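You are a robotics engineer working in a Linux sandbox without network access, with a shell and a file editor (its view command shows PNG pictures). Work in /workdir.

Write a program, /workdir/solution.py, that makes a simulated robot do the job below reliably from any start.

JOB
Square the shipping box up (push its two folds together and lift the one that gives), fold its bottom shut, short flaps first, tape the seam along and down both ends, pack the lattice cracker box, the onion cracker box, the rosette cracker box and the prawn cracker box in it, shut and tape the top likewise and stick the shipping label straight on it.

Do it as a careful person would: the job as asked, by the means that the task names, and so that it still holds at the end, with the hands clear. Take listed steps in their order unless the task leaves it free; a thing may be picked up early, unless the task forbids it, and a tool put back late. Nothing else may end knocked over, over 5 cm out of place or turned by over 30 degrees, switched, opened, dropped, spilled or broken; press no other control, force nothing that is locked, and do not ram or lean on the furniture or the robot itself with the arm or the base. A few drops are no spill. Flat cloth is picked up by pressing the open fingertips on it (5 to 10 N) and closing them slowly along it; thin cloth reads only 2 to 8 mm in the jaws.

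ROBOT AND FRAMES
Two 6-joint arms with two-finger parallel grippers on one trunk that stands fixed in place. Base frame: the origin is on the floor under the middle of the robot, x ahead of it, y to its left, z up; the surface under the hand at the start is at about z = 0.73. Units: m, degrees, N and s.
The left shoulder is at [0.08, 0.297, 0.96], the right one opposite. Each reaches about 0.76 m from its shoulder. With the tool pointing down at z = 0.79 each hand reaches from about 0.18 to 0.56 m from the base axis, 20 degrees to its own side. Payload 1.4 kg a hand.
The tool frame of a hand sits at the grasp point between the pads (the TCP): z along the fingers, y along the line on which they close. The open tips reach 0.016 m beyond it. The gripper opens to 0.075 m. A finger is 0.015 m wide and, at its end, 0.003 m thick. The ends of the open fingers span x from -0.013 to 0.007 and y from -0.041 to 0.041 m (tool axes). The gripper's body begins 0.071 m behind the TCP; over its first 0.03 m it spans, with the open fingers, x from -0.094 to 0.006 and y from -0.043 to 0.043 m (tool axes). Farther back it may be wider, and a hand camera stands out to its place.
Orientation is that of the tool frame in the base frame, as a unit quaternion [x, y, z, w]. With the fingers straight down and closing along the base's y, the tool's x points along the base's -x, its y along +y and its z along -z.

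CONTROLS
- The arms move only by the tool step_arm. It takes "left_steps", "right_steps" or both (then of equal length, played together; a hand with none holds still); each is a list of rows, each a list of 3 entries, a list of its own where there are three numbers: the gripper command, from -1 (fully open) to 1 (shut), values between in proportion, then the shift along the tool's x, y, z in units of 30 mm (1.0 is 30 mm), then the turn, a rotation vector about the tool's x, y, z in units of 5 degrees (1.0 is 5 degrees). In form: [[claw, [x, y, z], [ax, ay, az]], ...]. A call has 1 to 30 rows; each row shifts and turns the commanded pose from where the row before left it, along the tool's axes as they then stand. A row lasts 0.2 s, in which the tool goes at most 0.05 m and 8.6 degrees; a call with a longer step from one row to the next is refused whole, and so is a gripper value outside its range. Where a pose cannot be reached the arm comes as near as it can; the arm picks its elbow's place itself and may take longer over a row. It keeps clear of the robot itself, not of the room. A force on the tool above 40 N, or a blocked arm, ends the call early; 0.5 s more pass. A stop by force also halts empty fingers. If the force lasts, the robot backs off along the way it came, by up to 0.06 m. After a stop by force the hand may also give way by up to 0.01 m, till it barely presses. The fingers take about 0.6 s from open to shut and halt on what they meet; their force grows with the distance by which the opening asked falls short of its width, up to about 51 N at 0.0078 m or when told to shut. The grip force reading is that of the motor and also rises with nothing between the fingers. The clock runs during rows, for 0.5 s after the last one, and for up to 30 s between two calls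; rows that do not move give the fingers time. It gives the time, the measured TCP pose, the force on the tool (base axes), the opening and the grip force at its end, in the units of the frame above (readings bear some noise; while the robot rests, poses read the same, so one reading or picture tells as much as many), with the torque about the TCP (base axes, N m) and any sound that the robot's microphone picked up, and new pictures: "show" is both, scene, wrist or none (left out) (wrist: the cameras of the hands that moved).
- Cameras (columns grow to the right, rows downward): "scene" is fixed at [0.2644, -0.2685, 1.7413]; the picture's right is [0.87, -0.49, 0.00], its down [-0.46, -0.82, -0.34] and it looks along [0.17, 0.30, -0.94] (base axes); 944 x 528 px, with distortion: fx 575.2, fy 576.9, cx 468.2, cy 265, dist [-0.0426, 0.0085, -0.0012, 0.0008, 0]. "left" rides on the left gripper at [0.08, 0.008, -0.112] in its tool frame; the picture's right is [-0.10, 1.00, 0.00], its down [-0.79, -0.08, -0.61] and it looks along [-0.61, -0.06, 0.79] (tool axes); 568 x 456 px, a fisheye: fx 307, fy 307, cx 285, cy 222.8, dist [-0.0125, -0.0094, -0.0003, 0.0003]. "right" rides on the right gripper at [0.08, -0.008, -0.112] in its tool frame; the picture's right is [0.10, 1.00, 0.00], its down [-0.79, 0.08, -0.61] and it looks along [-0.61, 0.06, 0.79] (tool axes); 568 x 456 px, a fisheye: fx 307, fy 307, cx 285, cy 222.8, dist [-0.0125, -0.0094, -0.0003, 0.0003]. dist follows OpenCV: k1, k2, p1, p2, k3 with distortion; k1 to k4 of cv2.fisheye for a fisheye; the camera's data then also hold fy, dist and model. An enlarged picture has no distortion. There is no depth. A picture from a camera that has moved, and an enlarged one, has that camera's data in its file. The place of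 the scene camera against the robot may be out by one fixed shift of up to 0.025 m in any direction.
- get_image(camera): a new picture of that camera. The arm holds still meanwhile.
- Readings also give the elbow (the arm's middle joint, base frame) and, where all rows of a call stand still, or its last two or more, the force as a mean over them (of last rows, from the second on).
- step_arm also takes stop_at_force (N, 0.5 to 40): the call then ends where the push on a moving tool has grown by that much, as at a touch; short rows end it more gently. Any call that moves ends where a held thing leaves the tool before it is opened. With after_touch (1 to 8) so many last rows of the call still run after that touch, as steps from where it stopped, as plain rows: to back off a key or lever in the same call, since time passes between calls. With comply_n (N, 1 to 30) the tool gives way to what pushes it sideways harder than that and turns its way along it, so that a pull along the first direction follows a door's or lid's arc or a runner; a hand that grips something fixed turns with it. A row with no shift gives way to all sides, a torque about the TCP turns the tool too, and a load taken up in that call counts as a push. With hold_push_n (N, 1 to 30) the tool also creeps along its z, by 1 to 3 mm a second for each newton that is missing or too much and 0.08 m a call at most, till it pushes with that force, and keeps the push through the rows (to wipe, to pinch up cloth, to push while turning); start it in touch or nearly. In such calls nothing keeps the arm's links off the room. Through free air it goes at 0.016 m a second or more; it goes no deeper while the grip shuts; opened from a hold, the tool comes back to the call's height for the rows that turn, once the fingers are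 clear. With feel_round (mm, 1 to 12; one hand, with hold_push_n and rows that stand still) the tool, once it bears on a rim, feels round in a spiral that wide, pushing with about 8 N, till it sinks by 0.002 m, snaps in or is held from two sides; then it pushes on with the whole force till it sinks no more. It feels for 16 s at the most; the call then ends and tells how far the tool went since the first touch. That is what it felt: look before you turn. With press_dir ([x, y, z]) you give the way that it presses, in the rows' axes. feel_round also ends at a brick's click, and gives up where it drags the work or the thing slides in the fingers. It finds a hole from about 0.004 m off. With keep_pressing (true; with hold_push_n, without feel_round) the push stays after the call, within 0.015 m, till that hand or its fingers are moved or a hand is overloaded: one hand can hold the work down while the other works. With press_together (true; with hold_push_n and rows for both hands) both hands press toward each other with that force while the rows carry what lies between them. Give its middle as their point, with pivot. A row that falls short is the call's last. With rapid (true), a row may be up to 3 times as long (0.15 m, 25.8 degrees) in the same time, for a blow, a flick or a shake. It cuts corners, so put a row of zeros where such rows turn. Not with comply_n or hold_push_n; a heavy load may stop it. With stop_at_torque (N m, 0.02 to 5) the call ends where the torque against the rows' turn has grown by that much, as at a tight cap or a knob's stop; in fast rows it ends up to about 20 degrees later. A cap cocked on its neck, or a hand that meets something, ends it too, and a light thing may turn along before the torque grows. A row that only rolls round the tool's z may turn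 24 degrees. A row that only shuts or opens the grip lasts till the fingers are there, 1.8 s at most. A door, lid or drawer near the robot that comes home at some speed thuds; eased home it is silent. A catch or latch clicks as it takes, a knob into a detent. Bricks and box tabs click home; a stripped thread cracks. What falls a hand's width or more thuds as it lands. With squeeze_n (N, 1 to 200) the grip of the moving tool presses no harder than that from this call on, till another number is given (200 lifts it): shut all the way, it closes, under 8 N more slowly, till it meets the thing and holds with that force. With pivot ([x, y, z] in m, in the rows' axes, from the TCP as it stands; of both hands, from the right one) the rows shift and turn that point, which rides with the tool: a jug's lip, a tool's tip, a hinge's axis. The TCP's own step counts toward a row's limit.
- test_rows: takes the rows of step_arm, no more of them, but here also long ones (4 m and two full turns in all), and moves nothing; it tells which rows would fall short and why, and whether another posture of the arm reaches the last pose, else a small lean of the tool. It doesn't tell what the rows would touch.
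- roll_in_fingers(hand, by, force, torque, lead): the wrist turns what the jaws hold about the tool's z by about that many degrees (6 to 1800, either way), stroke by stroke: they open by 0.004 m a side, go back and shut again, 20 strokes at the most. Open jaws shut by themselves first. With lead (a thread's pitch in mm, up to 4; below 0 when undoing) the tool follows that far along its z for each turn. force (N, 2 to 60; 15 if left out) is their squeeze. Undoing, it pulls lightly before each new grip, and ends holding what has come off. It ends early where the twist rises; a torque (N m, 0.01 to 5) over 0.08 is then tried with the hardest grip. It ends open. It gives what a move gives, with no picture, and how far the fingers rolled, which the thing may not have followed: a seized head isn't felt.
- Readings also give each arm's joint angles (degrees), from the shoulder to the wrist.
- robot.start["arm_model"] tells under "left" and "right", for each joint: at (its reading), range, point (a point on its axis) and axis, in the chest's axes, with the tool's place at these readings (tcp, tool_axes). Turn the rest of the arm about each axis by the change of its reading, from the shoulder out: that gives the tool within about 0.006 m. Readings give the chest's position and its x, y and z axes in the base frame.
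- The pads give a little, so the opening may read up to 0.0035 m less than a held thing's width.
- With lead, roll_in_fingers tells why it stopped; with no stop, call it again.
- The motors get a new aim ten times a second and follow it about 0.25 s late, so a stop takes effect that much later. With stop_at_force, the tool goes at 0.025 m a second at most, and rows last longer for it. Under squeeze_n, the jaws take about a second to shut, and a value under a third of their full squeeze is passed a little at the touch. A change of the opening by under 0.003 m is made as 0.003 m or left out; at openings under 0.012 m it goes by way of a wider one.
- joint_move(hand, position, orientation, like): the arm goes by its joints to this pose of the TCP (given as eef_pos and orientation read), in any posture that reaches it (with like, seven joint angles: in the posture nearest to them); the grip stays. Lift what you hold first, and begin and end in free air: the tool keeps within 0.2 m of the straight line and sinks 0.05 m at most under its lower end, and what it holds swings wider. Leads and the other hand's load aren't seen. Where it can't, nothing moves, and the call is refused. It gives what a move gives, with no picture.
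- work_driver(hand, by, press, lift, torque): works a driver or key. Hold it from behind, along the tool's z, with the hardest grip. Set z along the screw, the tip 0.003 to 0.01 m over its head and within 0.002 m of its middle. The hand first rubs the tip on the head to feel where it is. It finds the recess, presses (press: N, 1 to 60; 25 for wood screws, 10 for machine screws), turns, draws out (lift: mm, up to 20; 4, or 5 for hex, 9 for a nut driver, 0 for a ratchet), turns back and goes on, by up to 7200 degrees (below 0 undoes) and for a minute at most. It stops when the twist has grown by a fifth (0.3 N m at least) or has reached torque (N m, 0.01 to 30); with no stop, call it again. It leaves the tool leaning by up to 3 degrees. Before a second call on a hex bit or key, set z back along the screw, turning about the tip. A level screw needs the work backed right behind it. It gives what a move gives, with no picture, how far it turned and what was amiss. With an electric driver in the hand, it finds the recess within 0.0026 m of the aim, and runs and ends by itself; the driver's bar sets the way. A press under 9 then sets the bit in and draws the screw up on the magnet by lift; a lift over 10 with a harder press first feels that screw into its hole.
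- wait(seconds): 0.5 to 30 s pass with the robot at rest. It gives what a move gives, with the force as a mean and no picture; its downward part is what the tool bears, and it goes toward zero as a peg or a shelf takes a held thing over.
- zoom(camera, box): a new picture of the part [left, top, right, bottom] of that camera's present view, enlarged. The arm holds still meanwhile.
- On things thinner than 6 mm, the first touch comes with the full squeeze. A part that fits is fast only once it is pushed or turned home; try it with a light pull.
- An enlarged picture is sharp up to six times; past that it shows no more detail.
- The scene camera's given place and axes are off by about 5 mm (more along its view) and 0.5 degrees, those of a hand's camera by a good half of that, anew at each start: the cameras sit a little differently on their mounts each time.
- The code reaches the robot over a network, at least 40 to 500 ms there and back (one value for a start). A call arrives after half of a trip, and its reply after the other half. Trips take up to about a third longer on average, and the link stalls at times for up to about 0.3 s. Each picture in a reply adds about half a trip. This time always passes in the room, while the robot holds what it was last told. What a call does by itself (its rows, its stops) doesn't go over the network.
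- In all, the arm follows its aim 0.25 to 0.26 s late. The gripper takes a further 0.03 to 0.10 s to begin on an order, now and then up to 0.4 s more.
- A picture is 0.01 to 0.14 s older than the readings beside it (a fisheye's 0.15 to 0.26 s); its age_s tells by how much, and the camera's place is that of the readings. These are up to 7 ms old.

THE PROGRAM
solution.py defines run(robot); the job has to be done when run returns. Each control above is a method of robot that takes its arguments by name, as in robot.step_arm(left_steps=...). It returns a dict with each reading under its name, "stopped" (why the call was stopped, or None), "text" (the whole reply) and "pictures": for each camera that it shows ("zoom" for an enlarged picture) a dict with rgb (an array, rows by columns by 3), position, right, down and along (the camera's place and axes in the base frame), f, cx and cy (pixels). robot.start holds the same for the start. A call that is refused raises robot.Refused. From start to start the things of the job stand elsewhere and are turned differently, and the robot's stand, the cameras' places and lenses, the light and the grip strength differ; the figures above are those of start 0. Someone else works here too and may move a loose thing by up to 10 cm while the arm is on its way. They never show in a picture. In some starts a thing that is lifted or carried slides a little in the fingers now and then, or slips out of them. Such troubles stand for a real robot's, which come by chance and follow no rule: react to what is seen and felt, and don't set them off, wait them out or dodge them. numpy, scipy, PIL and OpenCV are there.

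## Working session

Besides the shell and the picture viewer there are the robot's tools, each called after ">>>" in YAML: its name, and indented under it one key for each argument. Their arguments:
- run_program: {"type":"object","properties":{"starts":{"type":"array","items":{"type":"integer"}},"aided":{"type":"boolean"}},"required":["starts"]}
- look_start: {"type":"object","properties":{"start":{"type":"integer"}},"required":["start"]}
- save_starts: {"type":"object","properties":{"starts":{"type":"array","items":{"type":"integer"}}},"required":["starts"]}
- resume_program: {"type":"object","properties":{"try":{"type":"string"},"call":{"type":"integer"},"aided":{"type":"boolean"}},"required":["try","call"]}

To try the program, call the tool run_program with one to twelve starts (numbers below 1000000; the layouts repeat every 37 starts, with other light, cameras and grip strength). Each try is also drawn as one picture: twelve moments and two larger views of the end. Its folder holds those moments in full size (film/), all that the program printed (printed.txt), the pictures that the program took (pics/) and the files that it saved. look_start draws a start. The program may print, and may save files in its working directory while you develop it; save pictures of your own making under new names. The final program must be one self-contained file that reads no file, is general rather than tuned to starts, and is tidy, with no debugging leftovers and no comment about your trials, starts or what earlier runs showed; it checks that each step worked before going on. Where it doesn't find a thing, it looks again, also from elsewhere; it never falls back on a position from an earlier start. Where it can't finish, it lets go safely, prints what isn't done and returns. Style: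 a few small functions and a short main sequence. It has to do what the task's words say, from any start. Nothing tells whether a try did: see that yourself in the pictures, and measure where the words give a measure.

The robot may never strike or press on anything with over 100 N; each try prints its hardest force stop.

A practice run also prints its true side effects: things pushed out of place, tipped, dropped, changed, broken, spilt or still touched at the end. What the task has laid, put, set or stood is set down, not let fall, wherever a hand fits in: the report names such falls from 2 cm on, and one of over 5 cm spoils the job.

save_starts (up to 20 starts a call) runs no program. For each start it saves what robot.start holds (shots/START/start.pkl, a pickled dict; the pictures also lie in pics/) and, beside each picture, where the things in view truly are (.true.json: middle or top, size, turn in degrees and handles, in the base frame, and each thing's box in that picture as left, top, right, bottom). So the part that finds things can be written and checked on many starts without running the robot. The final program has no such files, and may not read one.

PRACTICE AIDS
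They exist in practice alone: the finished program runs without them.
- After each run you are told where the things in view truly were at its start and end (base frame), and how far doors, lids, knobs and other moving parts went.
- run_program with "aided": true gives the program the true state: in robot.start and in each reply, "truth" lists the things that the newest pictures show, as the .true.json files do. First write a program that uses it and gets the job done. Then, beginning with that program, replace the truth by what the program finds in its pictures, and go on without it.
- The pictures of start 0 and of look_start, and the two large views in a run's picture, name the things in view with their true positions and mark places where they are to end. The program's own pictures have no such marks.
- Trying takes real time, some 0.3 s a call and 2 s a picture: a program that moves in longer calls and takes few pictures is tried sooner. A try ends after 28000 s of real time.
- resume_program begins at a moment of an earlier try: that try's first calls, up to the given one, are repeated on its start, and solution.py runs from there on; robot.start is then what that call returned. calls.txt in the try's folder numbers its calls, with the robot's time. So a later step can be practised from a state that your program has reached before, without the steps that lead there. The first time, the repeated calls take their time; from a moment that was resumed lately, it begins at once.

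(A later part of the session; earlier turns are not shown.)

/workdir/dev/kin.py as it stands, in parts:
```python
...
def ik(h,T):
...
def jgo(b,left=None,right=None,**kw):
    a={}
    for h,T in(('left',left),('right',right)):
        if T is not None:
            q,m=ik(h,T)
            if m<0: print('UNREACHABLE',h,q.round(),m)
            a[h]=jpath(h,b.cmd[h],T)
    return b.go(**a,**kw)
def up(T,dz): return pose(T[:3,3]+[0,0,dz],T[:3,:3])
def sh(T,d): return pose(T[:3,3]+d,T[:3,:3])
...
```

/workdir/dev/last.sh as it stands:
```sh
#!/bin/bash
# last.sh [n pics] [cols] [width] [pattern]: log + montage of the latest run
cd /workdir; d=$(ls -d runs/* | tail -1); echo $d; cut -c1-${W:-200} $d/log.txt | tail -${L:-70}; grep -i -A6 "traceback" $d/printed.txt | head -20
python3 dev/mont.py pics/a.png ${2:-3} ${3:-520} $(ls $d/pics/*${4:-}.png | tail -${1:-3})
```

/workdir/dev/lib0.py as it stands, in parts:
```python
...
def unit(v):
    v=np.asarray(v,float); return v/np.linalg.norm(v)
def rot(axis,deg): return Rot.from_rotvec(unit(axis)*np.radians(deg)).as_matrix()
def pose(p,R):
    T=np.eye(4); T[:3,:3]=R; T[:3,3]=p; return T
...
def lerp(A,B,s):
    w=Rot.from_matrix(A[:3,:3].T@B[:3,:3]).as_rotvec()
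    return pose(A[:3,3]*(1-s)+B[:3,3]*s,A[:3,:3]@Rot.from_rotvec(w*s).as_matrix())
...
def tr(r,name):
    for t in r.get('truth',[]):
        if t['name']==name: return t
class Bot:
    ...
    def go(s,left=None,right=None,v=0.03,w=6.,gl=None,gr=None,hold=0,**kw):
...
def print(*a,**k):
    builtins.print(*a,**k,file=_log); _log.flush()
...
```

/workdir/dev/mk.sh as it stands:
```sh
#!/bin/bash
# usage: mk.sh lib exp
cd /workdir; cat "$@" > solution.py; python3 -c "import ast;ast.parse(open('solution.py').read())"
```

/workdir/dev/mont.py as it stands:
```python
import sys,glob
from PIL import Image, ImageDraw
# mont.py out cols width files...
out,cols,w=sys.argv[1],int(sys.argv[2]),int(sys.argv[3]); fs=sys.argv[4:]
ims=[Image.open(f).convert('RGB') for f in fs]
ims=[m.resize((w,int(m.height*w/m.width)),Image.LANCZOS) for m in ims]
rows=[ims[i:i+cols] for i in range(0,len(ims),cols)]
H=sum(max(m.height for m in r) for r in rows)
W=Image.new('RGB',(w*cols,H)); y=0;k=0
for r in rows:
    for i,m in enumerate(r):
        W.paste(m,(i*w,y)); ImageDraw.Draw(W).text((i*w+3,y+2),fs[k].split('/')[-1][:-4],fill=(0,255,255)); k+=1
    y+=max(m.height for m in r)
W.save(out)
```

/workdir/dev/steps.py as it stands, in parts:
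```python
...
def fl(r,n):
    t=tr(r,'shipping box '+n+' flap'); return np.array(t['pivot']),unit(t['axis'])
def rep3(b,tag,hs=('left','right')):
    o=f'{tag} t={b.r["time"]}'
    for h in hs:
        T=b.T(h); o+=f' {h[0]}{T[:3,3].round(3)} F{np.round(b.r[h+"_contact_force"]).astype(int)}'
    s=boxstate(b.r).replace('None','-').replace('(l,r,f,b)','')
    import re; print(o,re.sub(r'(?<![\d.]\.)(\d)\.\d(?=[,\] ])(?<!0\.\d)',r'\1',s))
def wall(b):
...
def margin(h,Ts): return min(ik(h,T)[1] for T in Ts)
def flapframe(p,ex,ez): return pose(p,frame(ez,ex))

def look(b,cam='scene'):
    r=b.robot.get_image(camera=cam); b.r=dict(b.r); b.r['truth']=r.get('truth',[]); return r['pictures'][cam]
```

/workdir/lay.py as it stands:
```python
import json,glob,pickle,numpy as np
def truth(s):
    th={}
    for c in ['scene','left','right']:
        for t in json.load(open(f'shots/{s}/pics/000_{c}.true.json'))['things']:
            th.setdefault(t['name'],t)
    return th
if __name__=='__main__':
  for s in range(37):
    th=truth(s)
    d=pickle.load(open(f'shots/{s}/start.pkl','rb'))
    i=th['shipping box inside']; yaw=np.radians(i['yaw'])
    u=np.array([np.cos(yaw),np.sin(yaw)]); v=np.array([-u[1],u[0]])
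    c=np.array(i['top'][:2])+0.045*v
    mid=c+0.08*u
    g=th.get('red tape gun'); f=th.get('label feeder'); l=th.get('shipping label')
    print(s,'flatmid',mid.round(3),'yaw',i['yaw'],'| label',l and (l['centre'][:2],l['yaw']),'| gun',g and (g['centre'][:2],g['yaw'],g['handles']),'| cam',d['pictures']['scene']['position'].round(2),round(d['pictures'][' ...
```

```bash
cd /workdir
python3 - <<'EOF'
s=open('/workdir/dev/steps.py').read()
a=s.index("    import re; print(o,"); e=s.index('\n',a)
s=s[:a]+"    import re; print(o,re.sub(r'(?<=\\d)\\.\\d(?=[,\\] ])','',s[s.find('yaw'):]),s[4:s.find('yaw')])"+s[e:]
s+='''
def flaps(b,k='bottom'):
    o=''
    for n in('left','right','front','back'):
        t=tr(b.r,f'shipping box {n} {k} flap')
        if t: o+=f" {n[0]}:{t['pivot']}"
    return o
def stand_up(b,at=(0.42,-0.23)):
    h='right'; p,u=fl(b.r,'back bottom'); u=unit([u[0],u[1],0]); v=np.cross(Z,u); C=[]
    for psi in(20,30,40):
      for g in(35,45,55):
        HE=pose([0.0,0,-0.05],rot([0,1,0],-psi)); c=np.radians(g)
        T=flapframe(p,u,v*np.cos(c)-Z*np.sin(c))@HE
        E1=flapframe(p+0.15*Z+0.03*v,u,v*np.cos(1.3)-Z*np.sin(1.3)); E2=flapframe([*at,0.945],[-1,0,0],[0,0,-1])
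        Ts=[sh(T,-0.05*v-0.015*Z),T,E1@HE,E2@HE]; C.append((margin(h,Ts),psi,g,Ts))
    m,psi,g,Ts=max(C,key=lambda c:c[0]); print(m,psi,g,[ik(h,T)[0].round() for T in Ts])
    jgo(b,right=up(Ts[0],0.08),gr=-1); b.go(right=[Ts[0],up(Ts[1],-0.015),Ts[1]],v=0.015); rep3(b,'at',[h])
    b.go(right=Ts[1],gr=1,hold=3,show='both'); print(b.r['right_grip_width'])
    b.go(right=Ts[2],v=0.015,w=4,show='scene'); rep3(b,'up',[h])
    b.go(right=Ts[3],v=0.015,w=5,hold=3,show='scene'); rep3(b,'turned',[h]); print(flaps(b))
    b.go(right=up(Ts[3],-0.035),v=0.01,show='scene'); rep3(b,'down',[h]); print(flaps(b))
'''
open('/workdir/dev/steps.py','w').write(s)
EOF
cat runs/026_start0/calls.txt | sed -n 10,15p
cat > dev/e18.py <<'EOF'
def run(robot):
    b=Bot(robot,'026_start0'); look(b); stand_up(b)
EOF
dev/mk.sh dev/lib0.py dev/kin.py dev/gun.py dev/steps.py dev/e18.py
```

```text
10 23.7 s step_arm
11 26.2 s step_arm
12 28.5 s step_arm
13 31.1 s step_arm
14 31.3 s get_image
15 36.8 s step_arm
```

>>> resume_program:
  try: "runs/026_start0"
  call: 13
  aided: true

```text
start 0: the program ran to its end; ended at 51 s after 8 calls; force stops 0; side effects: none; picture: runs/027_start0/film.png
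truly, at the start (base frame, m): shipping box middle [0.4, -0.038, 0.732], turned -90.0 degrees; lattice cracker box middle [0.329, 0.128, 0.749], turned 60.0 degrees; shipping box inside top [0.355, -0.038, 0.813], turned -90.0 degrees; onion cracker box middle [0.285, 0.36, 0.749], turned -170.0 degrees; rosette cracker box middle [0.394, 0.35, 0.749], turned -1.0 degrees; prawn cracker box middle [0.42, 0.261, 0.749], turned 22.0 degrees; shipping label middle [0.525, 0.212, 0.805], turned -90.0 degrees; shipping box left bottom flap middle [0.313, -0.008, 0.738], turned to 0.0 degrees (shut 90.0, open 0.0); shipping box front bottom flap middle [0.309, -0.038, 0.732], turned to 0.0 degrees (shut 90.0, open 0.0); shipping box left wall middle [0.4, -0.008, 0.738], turned to 2.0 degrees (shut 90.0, open 0.0); shipping box back bottom flap middle [0.309, -0.198, 0.741], turned to 0.0 degrees (shut 90.0, open 0.0); shipping box left top flap middle [0.487, -0.008, 0.738], turned to 0.0 degrees (shut 90.0, open 0.0); shipping box back wall middle [0.4, -0.198, 0.741], turned to 178.0 degrees (shut 90.0, open 0.0); shipping box front top flap middle [0.491, -0.038, 0.732], turned to 0.0 degrees (shut 90.0, open 0.0); shipping box back top flap middle [0.491, -0.198, 0.741], turned to 0.0 degrees (shut 90.0, open 0.0); label feeder middle [0.551, 0.212, 0.767], turned -90.0 degrees
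truly, at the end (base frame, m): shipping box middle [0.418, -0.014, 0.732], turned -85.0 degrees; lattice cracker box middle [0.328, 0.144, 0.749], turned 58.0 degrees; shipping box inside top [0.373, -0.018, 0.813], turned -85.0 degrees; onion cracker box middle [0.285, 0.36, 0.749], turned -170.0 degrees; rosette cracker box middle [0.394, 0.35, 0.749], turned -1.0 degrees; prawn cracker box middle [0.42, 0.261, 0.749], turned 22.0 degrees; shipping label middle [0.525, 0.212, 0.805], turned -90.0 degrees; shipping box back wall middle [0.431, -0.161, 0.799], turned to 156.7 degrees (shut 90.0, open 0.0); shipping box back bottom flap middle [0.34, -0.169, 0.799], turned to -0.6 degrees (shut 90.0, open 0.0); shipping box back top flap middle [0.522, -0.153, 0.799], turned to 0.0 degrees (shut 90.0, open 0.0); shipping box right bottom flap middle [0.347, -0.206, 0.764], turned to -0.0 degrees (shut 90.0, open 0.0); red tape gun middle [0.419, -0.442, 0.759], turned 5.0 degrees; shipping box left bottom flap middle [0.327, 0.015, 0.767], turned to 0.0 degrees (shut 90.0, open 0.0); shipping box left wall middle [0.415, 0.023, 0.767], turned to 23.3 degrees (shut 90.0, open 0.0); shipping box front bottom flap middle [0.327, -0.022, 0.732], turned to 0.1 degrees (shut 90.0, open 0.0); label feeder middle [0.551, 0.212, 0.767], turned -90.0 degrees
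truly, parts that move: shipping box left bottom flap turns from 90 (shut) to 0 (open) degrees: 0 at the start, 0 to 0 on the way, 0 at the end; shipping box front bottom flap turns from 90 (shut) to 0 (open) degrees: 0 at the start, 0 to 0.1 on the way, 0.1 at the end; shipping box left wall turns from 90 (shut) to 0 (open) degrees: 2 at the start, 2 to 79.1 on the way, 23.3 at the end; shipping box back bottom flap turns from 90 (shut) to 0 (open) degrees: 0 at the start, -0.6 to 0 on the way, -0.6 at the end; shipping box left top flap turns from 90 (shut) to 0 (open) degrees: 0 at the start, 0 to 0 on the way, 0 at the end; shipping box back wall turns from 90 (shut) to 0 (open) degrees: 178 at the start, 100.9 to 178 on the way, 156.7 at the end; shipping box front top flap turns from 90 (shut) to 0 (open) degrees: 0 at the start, 0 to 0.2 on the way, 0.2 at the end; shipping box back top flap turns from 90 (shut) to 0 (open) degrees: 0 at the start, 0 to 0 on the way, 0 at the end
```

```bash
cd /workdir; W=230 dev/last.sh 4 2 600 scene
```

```text
runs/027_start0
6.822369790600192 20 55 [array([ 45., -15., 168., -13.,  98., -55.]), array([ 35.,  -8., 159., -10.,  91., -63.]), array([ 24.,  -3., 105.,  56.,  78., -67.]), array([11., 12., 88., 61., 94., 11.])]
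at t=39.4 r[ 0.317 -0.168  0.834] F[-1  0 -2] yaw -86 tilt 0 wall 26 bot [0, -0, 0, -0] top [-, -0, -, 0] [0.412, -0.015, 0.732] 
0.0
up t=44.4 r[ 0.368 -0.167  0.994] F[-2 -1 -1] yaw -85 tilt 0 wall 23 bot [0, -0, 0, -0] top [-, -0, -, 0] [0.418, -0.014, 0.732] 
turned t=49.6 r[ 0.417 -0.229  0.995] F[-2  0  0] yaw -85 tilt 0 wall 23 bot [0, -0, -, -0] top [-, -0, -, 0] [0.418, -0.014, 0.732] 
 l:[0.368, 0.019, 0.767] r:[0.388, -0.202, 0.764] b:[0.38, -0.165, 0.799]
down t=51.2 r[ 0.42  -0.229  0.965] F[1 0 1] yaw -85 tilt 0 wall 23 bot [0, -0, -, -0] top [-, -0, -, 0] [0.418, -0.014, 0.732] 
 l:[0.368, 0.019, 0.767] r:[0.388, -0.202, 0.764] b:[0.38, -0.165, 0.799]
```

View /workdir/pics/a.png

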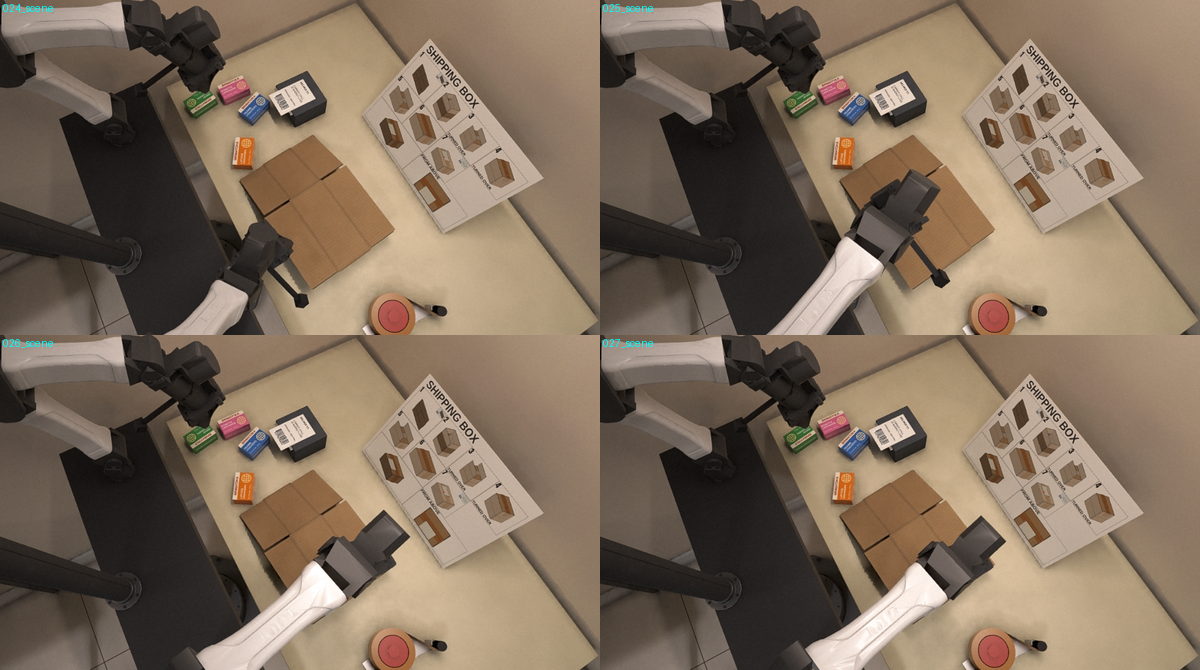

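```bash
cd /workdir
python3 - <<'EOF'
s=open('/workdir/dev/steps.py').read()
s=s.replace("for psi in(20,30,40):\n      for g in(35,45,55):","for psi in(20,30,40,50):\n      for g in(35,40):")
s=s.replace("HE=pose([0.0,0,-0.05],rot([0,1,0],-psi)); c=np.radians(g)\n        T=flapframe(p,u,v*np.cos(c)-Z*np.sin(c))@HE",
"HE=pose([0.0,0,-0.062],rot([0,1,0],-psi)); c=np.radians(g); ez=v*np.cos(c)-Z*np.sin(c)\n        T=flapframe(p-0.08*v+0.08*ez,u,ez)@HE")
s=s.replace("Ts=[sh(T,-0.05*v-0.015*Z),T","Ts=[sh(T,-0.045*v+0.008*Z),T").replace("jgo(b,right=up(Ts[0],0.08),gr=-1); b.go(right=[Ts[0],up(Ts[1],-0.015),Ts[1]],v=0.015)","jgo(b,right=up(Ts[0],0.08),gr=-0.6); b.go(right=[Ts[0],Ts[1]],v=0.015)")
open('/workdir/dev/steps.py','w').write(s)
EOF
dev/mk.sh dev/lib0.py dev/kin.py dev/gun.py dev/steps.py dev/e18.py
```

```text
(no output)
```

>>> resume_program:
  try: "runs/026_start0"
  call: 13
  aided: true

```text
start 0: the program ran to its end; ended at 51 s after 8 calls; force stops 0; side effects: none; picture: runs/028_start0/film.png
truly, at the start (base frame, m): shipping box middle [0.4, -0.038, 0.732], turned -90.0 degrees; lattice cracker box middle [0.329, 0.128, 0.749], turned 60.0 degrees; shipping box inside top [0.355, -0.038, 0.813], turned -90.0 degrees; onion cracker box middle [0.285, 0.36, 0.749], turned -170.0 degrees; rosette cracker box middle [0.394, 0.35, 0.749], turned -1.0 degrees; prawn cracker box middle [0.42, 0.261, 0.749], turned 22.0 degrees; shipping label middle [0.525, 0.212, 0.805], turned -90.0 degrees; shipping box left bottom flap middle [0.313, -0.008, 0.738], turned to 0.0 degrees (shut 90.0, open 0.0); shipping box front bottom flap middle [0.309, -0.038, 0.732], turned to 0.0 degrees (shut 90.0, open 0.0); shipping box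 left wall middle [0.4, -0.008, 0.738], turned to 2.0 degrees (shut 90.0, open 0.0); shipping box back bottom flap middle [0.309, -0.198, 0.741], turned to 0.0 degrees (shut 90.0, open 0.0); shipping box left top flap middle [0.487, -0.008, 0.738], turned to 0.0 degrees (shut 90.0, open 0.0); shipping box back wall middle [0.4, -0.198, 0.741], turned to 178.0 degrees (shut 90.0, open 0.0); shipping box front top flap middle [0.491, -0.038, 0.732], turned to 0.0 degrees (shut 90.0, open 0.0); shipping box back top flap middle [0.491, -0.198, 0.741], turned to 0.0 degrees (shut 90.0, open 0.0); label feeder middle [0.551, 0.212, 0.767], turned -90.0 degrees
truly, at the end (base frame, m): shipping box middle [0.4, -0.017, 0.732], turned -89.0 degrees; lattice cracker box middle [0.328, 0.144, 0.749], turned 58.0 degrees; shipping box inside top [0.355, -0.018, 0.813], turned -89.0 degrees; onion cracker box middle [0.285, 0.36, 0.749], turned -170.0 degrees; rosette cracker box middle [0.394, 0.35, 0.749], turned -1.0 degrees; prawn cracker box middle [0.42, 0.261, 0.749], turned 22.0 degrees; shipping label middle [0.525, 0.212, 0.805], turned -90.0 degrees; shipping box back wall middle [0.402, -0.164, 0.799], turned to 156.8 degrees (shut 90.0, open 0.0); shipping box back bottom flap middle [0.31, -0.166, 0.799], turned to 0.0 degrees (shut 90.0, open 0.0); shipping box back top flap middle [0.493, -0.163, 0.799], turned to 0.0 degrees (shut 90.0, open 0.0); shipping box right wall middle [0.402, -0.202, 0.763], turned to 23.2 degrees (shut 90.0, open 0.0); shipping box right bottom flap middle [0.315, -0.203, 0.763], turned to -0.0 degrees (shut 90.0, open 0.0); shipping box right top flap middle [0.49, -0.2, 0.763], turned to -0.0 degrees (shut 90.0, open 0.0); shipping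 box left bottom flap middle [0.312, 0.018, 0.767], turned to 0.0 degrees (shut 90.0, open 0.0); shipping box left wall middle [0.399, 0.02, 0.767], turned to 23.2 degrees (shut 90.0, open 0.0); label feeder middle [0.551, 0.212, 0.767], turned -90.0 degrees
truly, parts that move: shipping box left bottom flap turns from 90 (shut) to 0 (open) degrees: 0 at the start, 0 to 0 on the way, 0 at the end; shipping box front bottom flap turns from 90 (shut) to 0 (open) degrees: 0 at the start, 0 to 0 on the way, 0 at the end; shipping box left wall turns from 90 (shut) to 0 (open) degrees: 2 at the start, 2 to 23.2 on the way, 23.2 at the end; shipping box back bottom flap turns from 90 (shut) to 0 (open) degrees: 0 at the start, 0 to 0 on the way, 0 at the end; shipping box left top flap turns from 90 (shut) to 0 (open) degrees: 0 at the start, 0 to 0 on the way, 0 at the end; shipping box back wall turns from 90 (shut) to 0 (open) degrees: 178 at the start, 156.8 to 178 on the way, 156.8 at the end; shipping box front top flap turns from 90 (shut) to 0 (open) degrees: 0 at the start, 0 to 0 on the way, 0 at the end; shipping box back top flap turns from 90 (shut) to 0 (open) degrees: 0 at the start, 0 to 0 on the way, 0 at the end
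```

```bash
cd /workdir; W=230 dev/last.sh 4 2 560 scene
```

```text
runs/028_start0
-7.476507502376421 20 40 [array([ 67.,  21., 182., -69., 121., -47.]), array([ 51.,  29., 178., -77., 109., -59.]), array([ 25.,  -3., 103.,  58.,  78., -67.]), array([11., 12., 85., 63., 94., 11.])]
  clamp right [ 67. -34. 175.  -7. 121. -47.] 0
  clamp right [ 67. -27. 178. -16. 121. -47.] -3
  clamp right [ 67. -19. 180. -26. 121. -47.] -5
  clamp right [ 67.  -7. 181. -39. 121. -47.] -6
  clamp right [ 67.   6. 182. -54. 121. -47.] -7
  clamp right [ 67.  21. 182. -69. 121. -47.] -7
  clamp right [ 64.  22. 175. -70. 119. -49.] 0
  clamp right [ 61.  24. 176. -72. 116. -51.] -1
  clamp right [ 58.  25. 177. -74. 114. -53.] -2
  clamp right [ 54.  27. 177. -75. 112. -56.] -2
  clamp right [ 51.  29. 178. -77. 109. -59.] -3
SHORT ["right hand out of reach, approached as far as the arm can: row 4 (row 4: the arm would meet the robot's body; short by 0.009 m and 1.0 degrees)"]
at t=38.5 r[ 0.256 -0.128  0.857] F[-2 -1  1] yaw -89 tilt 0 wall 23 bot [0, -0, 0, 0] top [-, -0, -, 0] [0.4, -0.017, 0.732] 
  clamp right [ 51.  29. 178. -77. 109. -59.] -3
0.0
up t=44.2 r[ 0.318 -0.16   1.069] F[-2  0 -2] yaw -89 tilt 0 wall 23 bot [0, -0, -, 0] top [0, -, -, 0] [0.4, -0.017, 0.732] 
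turned t=49.4 r[ 0.372 -0.221  1.065] F[-2  0 -1] yaw -89 tilt 0 wall 23 bot [0, -0, -, 0] top [-, -0, -, 0] [0.4, -0.017, 0.732] 
 l:[0.352, 0.019, 0.767] r:[0.356, -0.202, 0.763] b:[0.351, -0.165, 0.799]
down t=51.0 r[ 0.374 -0.22   1.03 ] F[2 1 1] yaw -89 tilt 0 wall 23 bot [0, -0, -, 0] top [-, -0, -, 0] [0.4, -0.017, 0.732] 
 l:[0.352, 0.019, 0.767] r:[0.356, -0.202, 0.763] b:[0.351, -0.165, 0.799]
```

```bash
cd /workdir; cat > /tmp/s1.py <<'EOF'
import os; os.chdir('/tmp')
exec(''.join(open('/workdir/dev/'+f).read()+'\n' for f in('lib0.py','kin.py','gun.py','steps.py')))
print=builtins.print
p=np.array([0.351,-0.165,0.799]); u=np.array([0,-1.,0]); v=np.cross(Z,u)
for psi in(40,50,60,70):
  for g in(20,30,40):
    HE=pose([0.0,0,-0.062],rot([0,1,0],-psi)); c=np.radians(g); ez=v*np.cos(c)-Z*np.sin(c)
    T=flapframe(p+0.02*u-0.08*v+0.08*ez,u,ez)@HE
    E2=flapframe([0.40,-0.23,0.945],[-1,0,0],[0,0,-1])@HE
    A=sh(T,-0.04*v)
    print(psi,g,[ik('right',X)[0].round().astype(int).tolist() for X in(A,T,E2)],(T[:3,3]-T[:3,:3]@[0.044,0,0.1665]).round(2))
EOF
python3 /tmp/s1.py
```

```text
40 20 [[45, -233, 172, 167, 93, -76], [27, 107, 173, -175, 76, -81], [15, -9, 113, 37, 99, 11]] [ 0.14 -0.26  0.85]
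40 30 [[39, -234, 179, 167, 85, -72], [24, 96, 180, -162, 72, -77], [15, -9, 113, 37, 99, 11]] [ 0.15 -0.26  0.87]
40 40 [[33, -237, 186, 171, 77, -69], [22, 67, 184, -129, 68, -75], [15, -9, 113, 37, 99, 11]] [ 0.17 -0.26  0.89]
50 20 [[16, -233, 171, 168, 55, -83], [9, 104, 172, -169, 49, -86], [16, -17, 124, 24, 102, 11]] [ 0.16 -0.28  0.84]
50 30 [[14, -236, 178, 172, 52, -81], [9, 91, 178, -154, 48, -84], [16, -17, 124, 24, 102, 11]] [ 0.16 -0.28  0.86]
50 40 [[12, -245, 185, 183, 49, -80], [8, 65, 182, -122, 46, -83], [16, -17, 124, 24, 102, 11]] [ 0.18 -0.28  0.88]
60 20 [[-6, -244, 172, 186, 25, -95], [-4, 93, 171, -152, 27, -93], [18, -23, 135, 9, 105, 9]] [ 0.17 -0.31  0.83]
60 30 [[-5, 106, 179, -160, 26, -96], [-3, 77, 176, -130, 27, -94], [18, -23, 135, 9, 105, 9]] [ 0.18 -0.31  0.85]
60 40 [[-4, 84, 184, -132, 27, -96], [-3, 54, 178, -98, 28, -94], [18, -23, 135, 9, 105, 9]] [ 0.19 -0.31  0.87]
70 20 [[-15, 73, 176, -96, 8, -134], [-11, 72, 170, -112, 10, -111], [19, -28, 146, -7, 108, 7]] [ 0.2  -0.33  0.83]
70 30 [[-15, 55, 176, -67, 10, -135], [-11, 54, 171, -80, 12, -116], [19, -28, 146, -7, 108, 7]] [ 0.2  -0.33  0.84]
70 40 [[-14, 41, 174, -44, 13, -133], [-10, 40, 169, -53, 14, -118], [19, -28, 146, -7, 108, 7]] [ 0.21 -0.33  0.85]
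```

```bash
cd /workdir; cat /tmp/top.py; python3 lay.py | cut -c1-170
```

```text
import os,sys; os.chdir('/tmp'); sys.path.insert(0,'/workdir')
exec(open('/workdir/dev/lib0.py').read()); os.chdir('/workdir')
from lay import truth
S=0.005; xs=np.arange(1.0,-0.1,-S); ys=np.arange(0.65,-0.8,-S)
X,Y=np.meshgrid(xs,ys,indexing='ij'); tiles=[]
for s in map(int,sys.argv[1:]):
    p=pickle.load(open(f'shots/{s}/start.pkl','rb'))['pictures']['scene']
    uv=project(p,np.c_[X.ravel(),Y.ravel(),np.full(X.size,0.73)]).astype(np.float32).reshape(*X.shape,2)
    im=cv2.remap(cv2.GaussianBlur(p['rgb'],(0,0),1),uv[...,0],uv[...,1],cv2.INTER_LINEAR)
    px=lambda x,y:(int((0.65-y)/S),int((1.0-x)/S))
    for y in(0.3,-0.3): cv2.circle(im,px(0.06,y),3,(255,0,0),-1)
    for x in(0.2,0.4,0.6):
        for y in (-0.4,-0.2,0,0.2): cv2.circle(im,px(x,y),1,(0,255,255),-1)
    cv2.putText(im,str(s),(3,14),0,0.5,(0,255,0),1); tiles.append(im)
while len(tiles)%5: tiles.append(tiles[0]*0)
Image.fromarray(np.vstack([np.hstack(tiles[i:i+5]) for i in range(0,len(tiles),5)])).save('pics/a.png')
0 flatmid [ 0.4   -0.118] yaw -90.0 | label ([0.525, 0.212], -90.0) | gun None | cam [ 0.26 -0.27  1.74] 575 L [0.31 0.25 1.03] R [ 0.27 -0.02  0.95]
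1 flatmid [ 0.355 -0.168] yaw -70.0 | label ([0.514, 0.154], -88.0) | gun None | cam [0.24 0.02 1.81] 515 L [0.31 0.24 1.01] R [ 0.27 -0.01  0.95]
2 flatmid [ 0.5   -0.168] yaw -90.0 | label ([0.625, 0.162], -90.0) | gun None | cam [0.34 0.14 1.8 ] 440 L [0.28 0.18 0.99] R [ 0.27 -0.04  0.98]
3 flatmid [ 0.524 -0.126] yaw -70.0 | label ([0.644, 0.243], -107.0) | gun None | cam [ 0.19 -0.19  1.72] 577 L [0.35 0.31 0.97] R [ 0.27 -0.01  0.95]
4 flatmid [ 0.436 -0.136] yaw -75.0 | label ([0.648, 0.145], -66.0) | gun None | cam [ 0.23 -0.21  2.09] 675 L [0.38 0.33 0.95] R [ 0.27 -0.05  1.  ]
5 flatmid [ 0.494 -0.161] yaw -72.0 | label ([0.675, 0.216], -64.0) | gun None | cam [0.4  0.26 1.77] 423 L [0.34 0.2  0.95] R [ 0.26 -0.08  1.  ]
6 flatmid [ 0.256 -0.278] yaw -164.0 | label ([0.562, -0.119], -130.0) | gun None | cam [-0.2  -0.2   2.09] 675 L [0.27 0.03 0.95] R [ 0.34 -0.3   0.98]
7 flatmid [ 0.416 -0.108] yaw -126.0 | label ([0.552, 0.203], -100.0) | gun None | cam [ 0.23 -0.22  1.74] 586 L [0.28 0.28 1.02] R [ 0.27 -0.05  0.95]
8 flatmid [ 0.526 -0.182] yaw -61.0 | label ([0.617, 0.159], -91.0) | gun None | cam [ 0.28 -0.2   1.74] 610 L [0.35 0.18 0.95] R [ 0.32 -0.1   0.95]
9 flatmid [ 0.435 -0.246] yaw -108.0 | label ([0.718, -0.053], -123.0) | gun ([0.248, -0.459], -22.0, [[0.155, -0.44, 0.759]]) | cam [0.26 0.2  2.15] 675 L [0.31 0.12 0.9
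10 flatmid [ 0.35  -0.212] yaw -78.0 | label ([0.561, 0.074], -67.0) | gun None | cam [ 0.19 -0.36  1.74] 533 L [0.29 0.17 1.02] R [ 0.27 -0.06  0.97]
11 flatmid [ 0.448 -0.236] yaw -75.0 | label ([0.606, 0.197], -80.0) | gun None | cam [ 0.14 -0.36  2.08] 675 L [0.3  0.16 1.02] R [ 0.31 -0.12  0.98]
12 flatmid [ 0.51  -0.097] yaw 3.0 | label ([0.644, 0.121], -88.0) | gun None | cam [ 0.25 -0.17  1.79] 642 L [0.35 0.19 0.95] R [ 0.26 -0.08  1.  ]
13 flatmid [ 0.5   -0.168] yaw -90.0 | label ([0.625, 0.162], -90.0) | gun None | cam [ 0.12 -0.35  2.08] 675 L [0.31 0.24 0.95] R [ 0.32 -0.08  0.95]
14 flatmid [ 0.484 -0.106] yaw -87.0 | label ([0.66, 0.126], -100.0) | gun None | cam [ 0.35 -0.26  1.78] 526 L [0.38 0.32 0.95] R [ 0.27 -0.04  0.97]
15 flatmid [ 0.477 -0.082] yaw -88.0 | label ([0.641, 0.232], -110.0) | gun None | cam [0.31 0.   1.83] 531 L [0.3  0.26 0.97] R [ 0.27 -0.01  0.95]
16 flatmid [ 0.405 -0.155] yaw -100.0 | label ([0.568, 0.188], -93.0) | gun None | cam [ 0.08 -0.27  2.1 ] 675 L [0.32 0.23 0.97] R [ 0.27 -0.04  0.99]
17 flatmid [ 0.5   -0.168] yaw -90.0 | label ([0.625, 0.162], -90.0) | gun None | cam [0.05 0.2  2.07] 674 L [0.33 0.22 1.  ] R [ 0.32 -0.1   0.98]
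18 flatmid [ 0.352 -0.212] yaw -105.0 | label ([0.709, -0.069], -98.0) | gun ([0.194, -0.438], -34.0, [[0.107, -0.401, 0.759]]) | cam [0.24 0.12 1.79] 507 L [0.26 0.46 0.
19 flatmid [ 0.401 -0.202] yaw -81.0 | label ([0.494, 0.203], -71.0) | gun None | cam [ 0.24 -0.31  1.73] 501 L [0.29 0.17 1.01] R [ 0.27 -0.05  0.95]
20 flatmid [ 0.45  -0.168] yaw -90.0 | label ([0.575, 0.162], -90.0) | gun None | cam [ 0.12 -0.3   2.08] 675 L [0.32 0.23 0.98] R [ 0.27 -0.02  0.95]
21 flatmid [ 0.349 -0.309] yaw -133.0 | label ([0.681, -0.095], -144.0) | gun None | cam [0.07 0.07 2.22] 675 L [0.29 0.42 0.94] R [ 0.33 -0.22  1.  ]
22 flatmid [ 0.395 -0.202] yaw -110.0 | label ([0.696, -0.087], -138.0) | gun ([0.201, -0.379], -45.0, [[0.124, -0.325, 0.759]]) | cam [0.07 0.2  2.09] 675 L [0.35 0.18 0
23 flatmid [ 0.305 -0.26 ] yaw -135.0 | label ([0.627, -0.115], -135.0) | gun None | cam [0.18 0.24 2.16] 675 L [0.28 0.43 0.94] R [ 0.35 -0.17  0.95]
24 flatmid [ 0.435 -0.15 ] yaw -87.0 | label ([0.568, 0.172], -90.0) | gun None | cam [ 0.29 -0.8   1.43] 598 L [0.31 0.25 0.98] R [ 0.27 -0.04  0.95]
25 flatmid [ 0.479 -0.158] yaw -96.0 | label ([0.665, 0.283], -54.0) | gun None | cam [0.33 0.06 1.8 ] 604 L [0.37 0.25 0.95] R [ 0.27 -0.04  0.95]
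26 flatmid [ 0.513 -0.153] yaw -98.0 | label ([0.575, 0.162], -90.0) | gun None | cam [ 0.28 -0.11  1.79] 643 L [0.36 0.25 0.95] R [ 0.32 -0.1   0.95]
27 flatmid [ 0.414 -0.155] yaw -100.0 | label ([0.594, 0.14], -79.0) | gun None | cam [ 0.09 -0.35  2.08] 675 L [0.28 0.27 1.01] R [ 0.27 -0.05  0.95]
28 flatmid [ 0.396 -0.271] yaw -157.0 | label ([0.719, -0.138], -101.0) | gun ([0.155, -0.478], -41.0, [[0.074, -0.429, 0.759]]) | cam [0.59 0.18 1.82] 458 L [0.29 0.43 0
29 flatmid [ 0.511 -0.199] yaw -88.0 | label ([0.729, 0.07], -122.0) | gun None | cam [ 0.38 -0.21  1.78] 617 L [0.3  0.14 0.99] R [ 0.33 -0.08  0.95]
30 flatmid [ 0.497 -0.101] yaw -73.0 | label ([0.671, 0.152], -70.0) | gun None | cam [ 0.28 -0.19  1.74] 628 L [0.32 0.24 0.95] R [ 0.27 -0.02  0.95]
31 flatmid [ 0.266 -0.252] yaw -131.0 | label ([0.554, -0.097], -130.0) | gun None | cam [-0.19 -0.48  1.5 ] 510 L [0.31 0.14 0.99] R [ 0.37 -0.22  0.95]
32 flatmid [ 0.45  -0.118] yaw -90.0 | label ([0.575, 0.212], -90.0) | gun None | cam [ 0.29 -0.19  1.77] 611 L [0.34 0.26 1.  ] R [ 0.27 -0.05  0.95]
33 flatmid [ 0.467 -0.158] yaw -106.0 | label ([0.602, 0.307], -87.0) | gun None | cam [ 0.34 -0.11  1.76] 520 L [0.37 0.31 0.95] R [ 0.27 -0.03  0.99]
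34 flatmid [ 0.405 -0.275] yaw -151.0 | label ([0.732, -0.115], -138.0) | gun ([0.156, -0.497], -14.0, [[0.061, -0.491, 0.759]]) | cam [0.3  0.23 2.12] 668 L [0.31 0.1  0
35 flatmid [ 0.508 -0.17 ] yaw -124.0 | label ([0.619, 0.1], -85.0) | gun None | cam [ 0.32 -0.23  1.75] 590 L [0.3  0.14 1.01] R [ 0.32 -0.1   0.95]
36 flatmid [ 0.282 -0.223] yaw -148.0 | label ([0.68, -0.017], -132.0) | gun None | cam [0.28 0.18 1.81] 488 L [0.27 0.45 0.95] R [ 0.38 -0.22  0.95]
```

```bash
cd /workdir; python3 /tmp/top.py 1 2 7 8 10 12 19 35 24 29 6 21 22 31 36
```

```text
(no output)
```

View /workdir/pics/a.png

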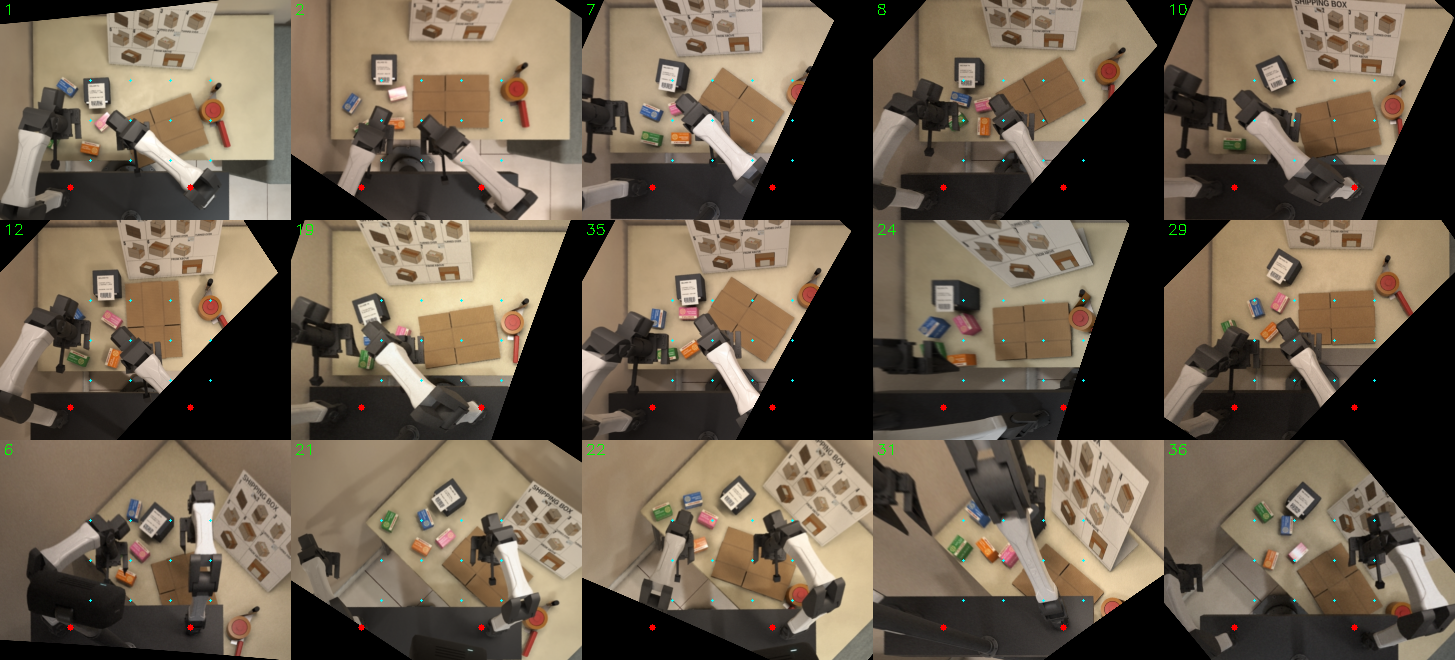

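```bash
cd /workdir
python3 - <<'EOF'
s=open('/workdir/dev/steps.py').read()
s=s[:s.index('def stand_up')]+'''def wrist(T): return T[:3,3]-T[:3,:3]@[0.044,0,0.1665]
def stand_up(b,at=(0.46,-0.04)):
    h='left'; p,u=fl(b.r,'back bottom'); u=unit([u[0],u[1],0]); v=np.cross(Z,u); C=[]
    for psi in(20,30,40):
      for g in(30,35,40):
        HE=pose([0.04,0,-0.062],rot([0,1,0],-psi)); c=np.radians(g); ez=v*np.cos(c)-Z*np.sin(c)
        T=flapframe(p-0.08*v+0.08*ez,-u,ez)@HE
        E1=flapframe(p+0.16*Z+0.02*v,-u,v*np.cos(1.3)-Z*np.sin(1.3)); E2=flapframe([*at,0.945],[-1,0,0],[0,0,-1])
        Ts=[sh(T,-0.045*v+0.008*Z),T,E1@HE,E2@HE]; C.append((min(margin(h,Ts),15,(wrist(Ts[0])[0]-0.15)*500)-g/5,psi,g,Ts))
    m,psi,g,Ts=max(C,key=lambda c:c[0]); print(m,psi,g,[ik(h,T)[0].round() for T in Ts],wrist(Ts[0]))
    jgo(b,left=up(Ts[0],0.08),gl=-0.7); b.go(left=[Ts[0],Ts[1]],v=0.015); rep3(b,'at',[h])
    b.go(left=Ts[1],gl=1,hold=3,show='both'); print(b.r['left_grip_width'])
    b.go(left=Ts[2],v=0.015,w=4,show='scene'); rep3(b,'up',[h])
    b.go(left=Ts[3],v=0.015,w=5,hold=3,show='scene'); rep3(b,'turned',[h]); print(flaps(b))
    b.go(left=up(Ts[3],-0.035),v=0.01,show='scene'); rep3(b,'down',[h]); print(flaps(b))
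'''
open('/workdir/dev/steps.py','w').write(s)
EOF
sed -i "s/026_start0/017_start25/" dev/e18.py; dev/mk.sh dev/lib0.py dev/kin.py dev/gun.py dev/steps.py dev/e18.py
```

```text
(no output)
```

>>> resume_program:
  try: "runs/017_start25"
  call: 18
  aided: true

```text
start 25: the program crashed; ended at 51 s after 5 calls; force stops 0; side effects: order carton back bottom is still touched; picture: runs/029_start25/film.png
truly, at the start (base frame, m): shipping box middle [0.487, -0.078, 0.732], turned -96.0 degrees; lattice cracker box middle [0.438, 0.198, 0.749], turned -59.0 degrees; shipping box inside top [0.443, -0.074, 0.813], turned -96.0 degrees; onion cracker box middle [0.428, 0.38, 0.749], turned -116.0 degrees; rosette cracker box middle [0.608, 0.143, 0.749], turned 148.0 degrees; prawn cracker box middle [0.547, 0.274, 0.749], turned -74.0 degrees; shipping label middle [0.665, 0.283, 0.805], turned -54.0 degrees; shipping box left bottom flap middle [0.403, -0.04, 0.738], turned to 0.0 degrees (shut 90.0, open 0.0); shipping box front bottom flap middle [0.396, -0.069, 0.732], turned to 0.0 degrees (shut 90.0, open 0.0); shipping box back bottom flap middle [0.381, -0.229, 0.741], turned to 0.0 degrees (shut 90.0, open 0.0); shipping box left wall middle [0.49, -0.048, 0.738], turned to 2.0 degrees (shut 90.0, open 0.0); shipping box back wall middle [0.472, -0.238, 0.741], turned to 178.0 degrees (shut 90.0, open 0.0); label feeder middle [0.686, 0.298, 0.767], turned -54.0 degrees; shipping box left top flap middle [0.577, -0.057, 0.738], turned to 0.0 degrees (shut 90.0, open 0.0); shipping box front top flap middle [0.578, -0.087, 0.732], turned to 0.0 degrees (shut 90.0, open 0.0); shipping box back top flap middle [0.562, -0.247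, 0.741], turned to 0.0 degrees (shut 90.0, open 0.0)
truly, at the end (base frame, m): shipping box middle [0.48, -0.06, 0.76], turned -103.0 degrees; lattice cracker box middle [0.438, 0.198, 0.749], turned -59.0 degrees; shipping box inside top [0.457, -0.055, 0.85], turned -103.0 degrees; onion cracker box middle [0.428, 0.38, 0.749], turned -116.0 degrees; rosette cracker box middle [0.612, 0.147, 0.749], turned 149.0 degrees; prawn cracker box middle [0.547, 0.274, 0.749], turned -74.0 degrees; shipping label middle [0.665, 0.283, 0.805], turned -54.0 degrees; shipping box back bottom flap middle [0.365, -0.198, 0.801], turned to -15.8 degrees (shut 90.0, open 0.0); shipping box right bottom flap middle [0.356, -0.227, 0.783], turned to -0.0 degrees (shut 90.0, open 0.0); shipping box front bottom flap middle [0.394, -0.041, 0.782], turned to 0.5 degrees (shut 90.0, open 0.0); shipping box back wall middle [0.447, -0.217, 0.769], turned to 178.0 degrees (shut 90.0, open 0.0); shipping box right wall middle [0.439, -0.246, 0.763], turned to 2.0 degrees (shut 90.0, open 0.0); shipping box left bottom flap middle [0.406, -0.012, 0.787], turned to -0.1 degrees (shut 90.0, open 0.0); shipping box left wall middle [0.489, -0.031, 0.766], turned to 2.0 degrees (shut 90.0, open 0.0); shipping box back top flap middle [0.534, -0.236, 0.748], turned to -0.7 degrees (shut 90.0, open 0.0); shipping box front top flap middle [0.567, -0.08, 0.74], turned to 2.0 degrees (shut 90.0, open 0.0)
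truly, parts that move: shipping box left bottom flap turns from 90 (shut) to 0 (open) degrees: 0 at the start, -0.1 to 0 on the way, -0.1 at the end; shipping box front bottom flap turns from 90 (shut) to 0 (open) degrees: 0 at the start, 0 to 0.6 on the way, 0.5 at the end; shipping box back bottom flap turns from 90 (shut) to 0 (open) degrees: 0 at the start, -15.8 to 0 on the way, -15.8 at the end; shipping box left wall turns from 90 (shut) to 0 (open) degrees: 2 at the start, 2 to 110.1 on the way, 2 at the end; shipping box back wall turns from 90 (shut) to 0 (open) degrees: 178 at the start, 69.9 to 178 on the way, 178 at the end; shipping box left top flap turns from 90 (shut) to 0 (open) degrees: 0 at the start, 0 to 0 on the way, 0 at the end; shipping box front top flap turns from 90 (shut) to 0 (open) degrees: 0 at the start, 0 to 2 on the way, 2 at the end; shipping box back top flap turns from 90 (shut) to 0 (open) degrees: 0 at the start, -0.7 to 0.3 on the way, -0.7 at the end
Traceback (most recent call last):
  File "solution.py", line 287, in run
    b=Bot(robot,'017_start25'); look(b); stand_up(b)
                                         ~~~~~~~~^^^
  File "solution.py", line 283, in stand_up
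    b.go(left=Ts[2],v=0.015,w=4,show='scene'); rep3(b,'up',[h])
    ~~~~^^^^^^^^^^^^^^^^^^^^^^^^^^^^^^^^^^^^^
  File "solution.py", line 47, in go
    A=seq[h][-1]; seq[h]+=[within(h,lerp(A,paths[h][i],(k+1)/m)) for k in range(m)]
                           ~~~~~~^^^^^^^^^^^^^^^^^^^^^^^^^^^^^^^
  File "solution.py", line 188, in within
    assert m>-12,('unreachable',h,q.round(),m)
           ^^^^^
AssertionError: ('unreachable', 'left', array([ 49.,  57.,  14.,  72.,  68., -49.]), np.float64(-25.102176181091348))
```

```bash
cd /workdir; W=230 dev/last.sh 4 2 560 scene
```

```text
runs/029_start25
-31.102176181091348 40 30 [array([ 70.,  42., 126., -56., 104., -64.]), array([ 64.,  47., 119., -53.,  99., -66.]), array([ 49.,  57.,  14.,  72.,  68., -49.]), array([ 50.,  32.,  61.,  58., 119.,  42.])] [ 0.1903 -0.049   0.896
at t=48.8 l[ 0.353 -0.152  0.817] F[-1  1  2] yaw -100 tilt 0 wall 31 bot [0, -0, 0, 0] top [-, -0, -, 0] [0.485, -0.077, 0.732] 
0.0027
Traceback (most recent call last):
  File "solution.py", line 287, in run
    b=Bot(robot,'017_start25'); look(b); stand_up(b)
```

View /workdir/pics/a.png

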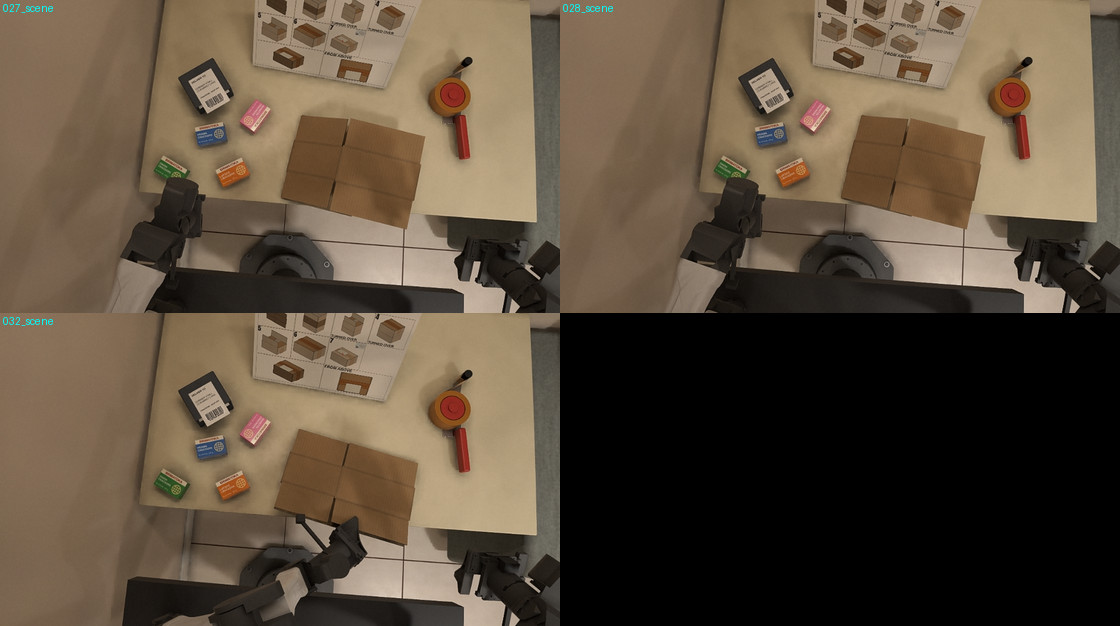

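```bash
cd /workdir
python3 - <<'EOF'
s=open('/workdir/dev/steps.py').read()
s=s[:s.index('def stand_up')]+'''def stand_up(b,at=(0.47,-0.04)):
    h='left'; p,u=fl(b.r,'back bottom'); u=unit([u[0],u[1],0]); v=np.cross(Z,u); psi=40; c=np.radians(30)
    HE=pose([0.04,0,-0.062],rot([0,1,0],-psi)); ez=v*np.cos(c)-Z*np.sin(c)
    T=flapframe(p-0.08*v+0.08*ez,-u,ez)@HE; A=sh(T,-0.045*v+0.008*Z); E=flapframe([*at,0.95],[-1,0,0],[0,0,-1])@HE
    jgo(b,left=up(A,0.08),gl=-0.7); b.go(left=[A,T],v=0.015); rep3(b,'at',[h])
    b.go(left=up(T,0.005),gl=1,hold=5,squeeze_n=6); rep3(b,'pinch',[h]); print(b.r['left_grip_width'])
    U=sh(T,0.12*Z+0.02*v-0.03*u); b.go(left=U,v=0.012); rep3(b,'lift',[h]); print(b.r['left_grip_width'])
    b.go(left=U,hold=3,squeeze_n=200,show='both'); print(b.r['left_grip_width'])
    M=lerp(U,E,0.45); M[2,3]=E[2,3]+0.01
    b.go(left=M,v=0.015,w=4,show='scene'); rep3(b,'up',[h])
    b.go(left=E,v=0.015,w=5,hold=3,show='scene'); rep3(b,'turned',[h]); print(flaps(b))
    b.go(left=up(E,-0.04),v=0.01,show='both'); rep3(b,'down',[h]); print(flaps(b))
'''
open('/workdir/dev/steps.py','w').write(s)
EOF
dev/mk.sh dev/lib0.py dev/kin.py dev/gun.py dev/steps.py dev/e18.py
```

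```text
(no output)
```

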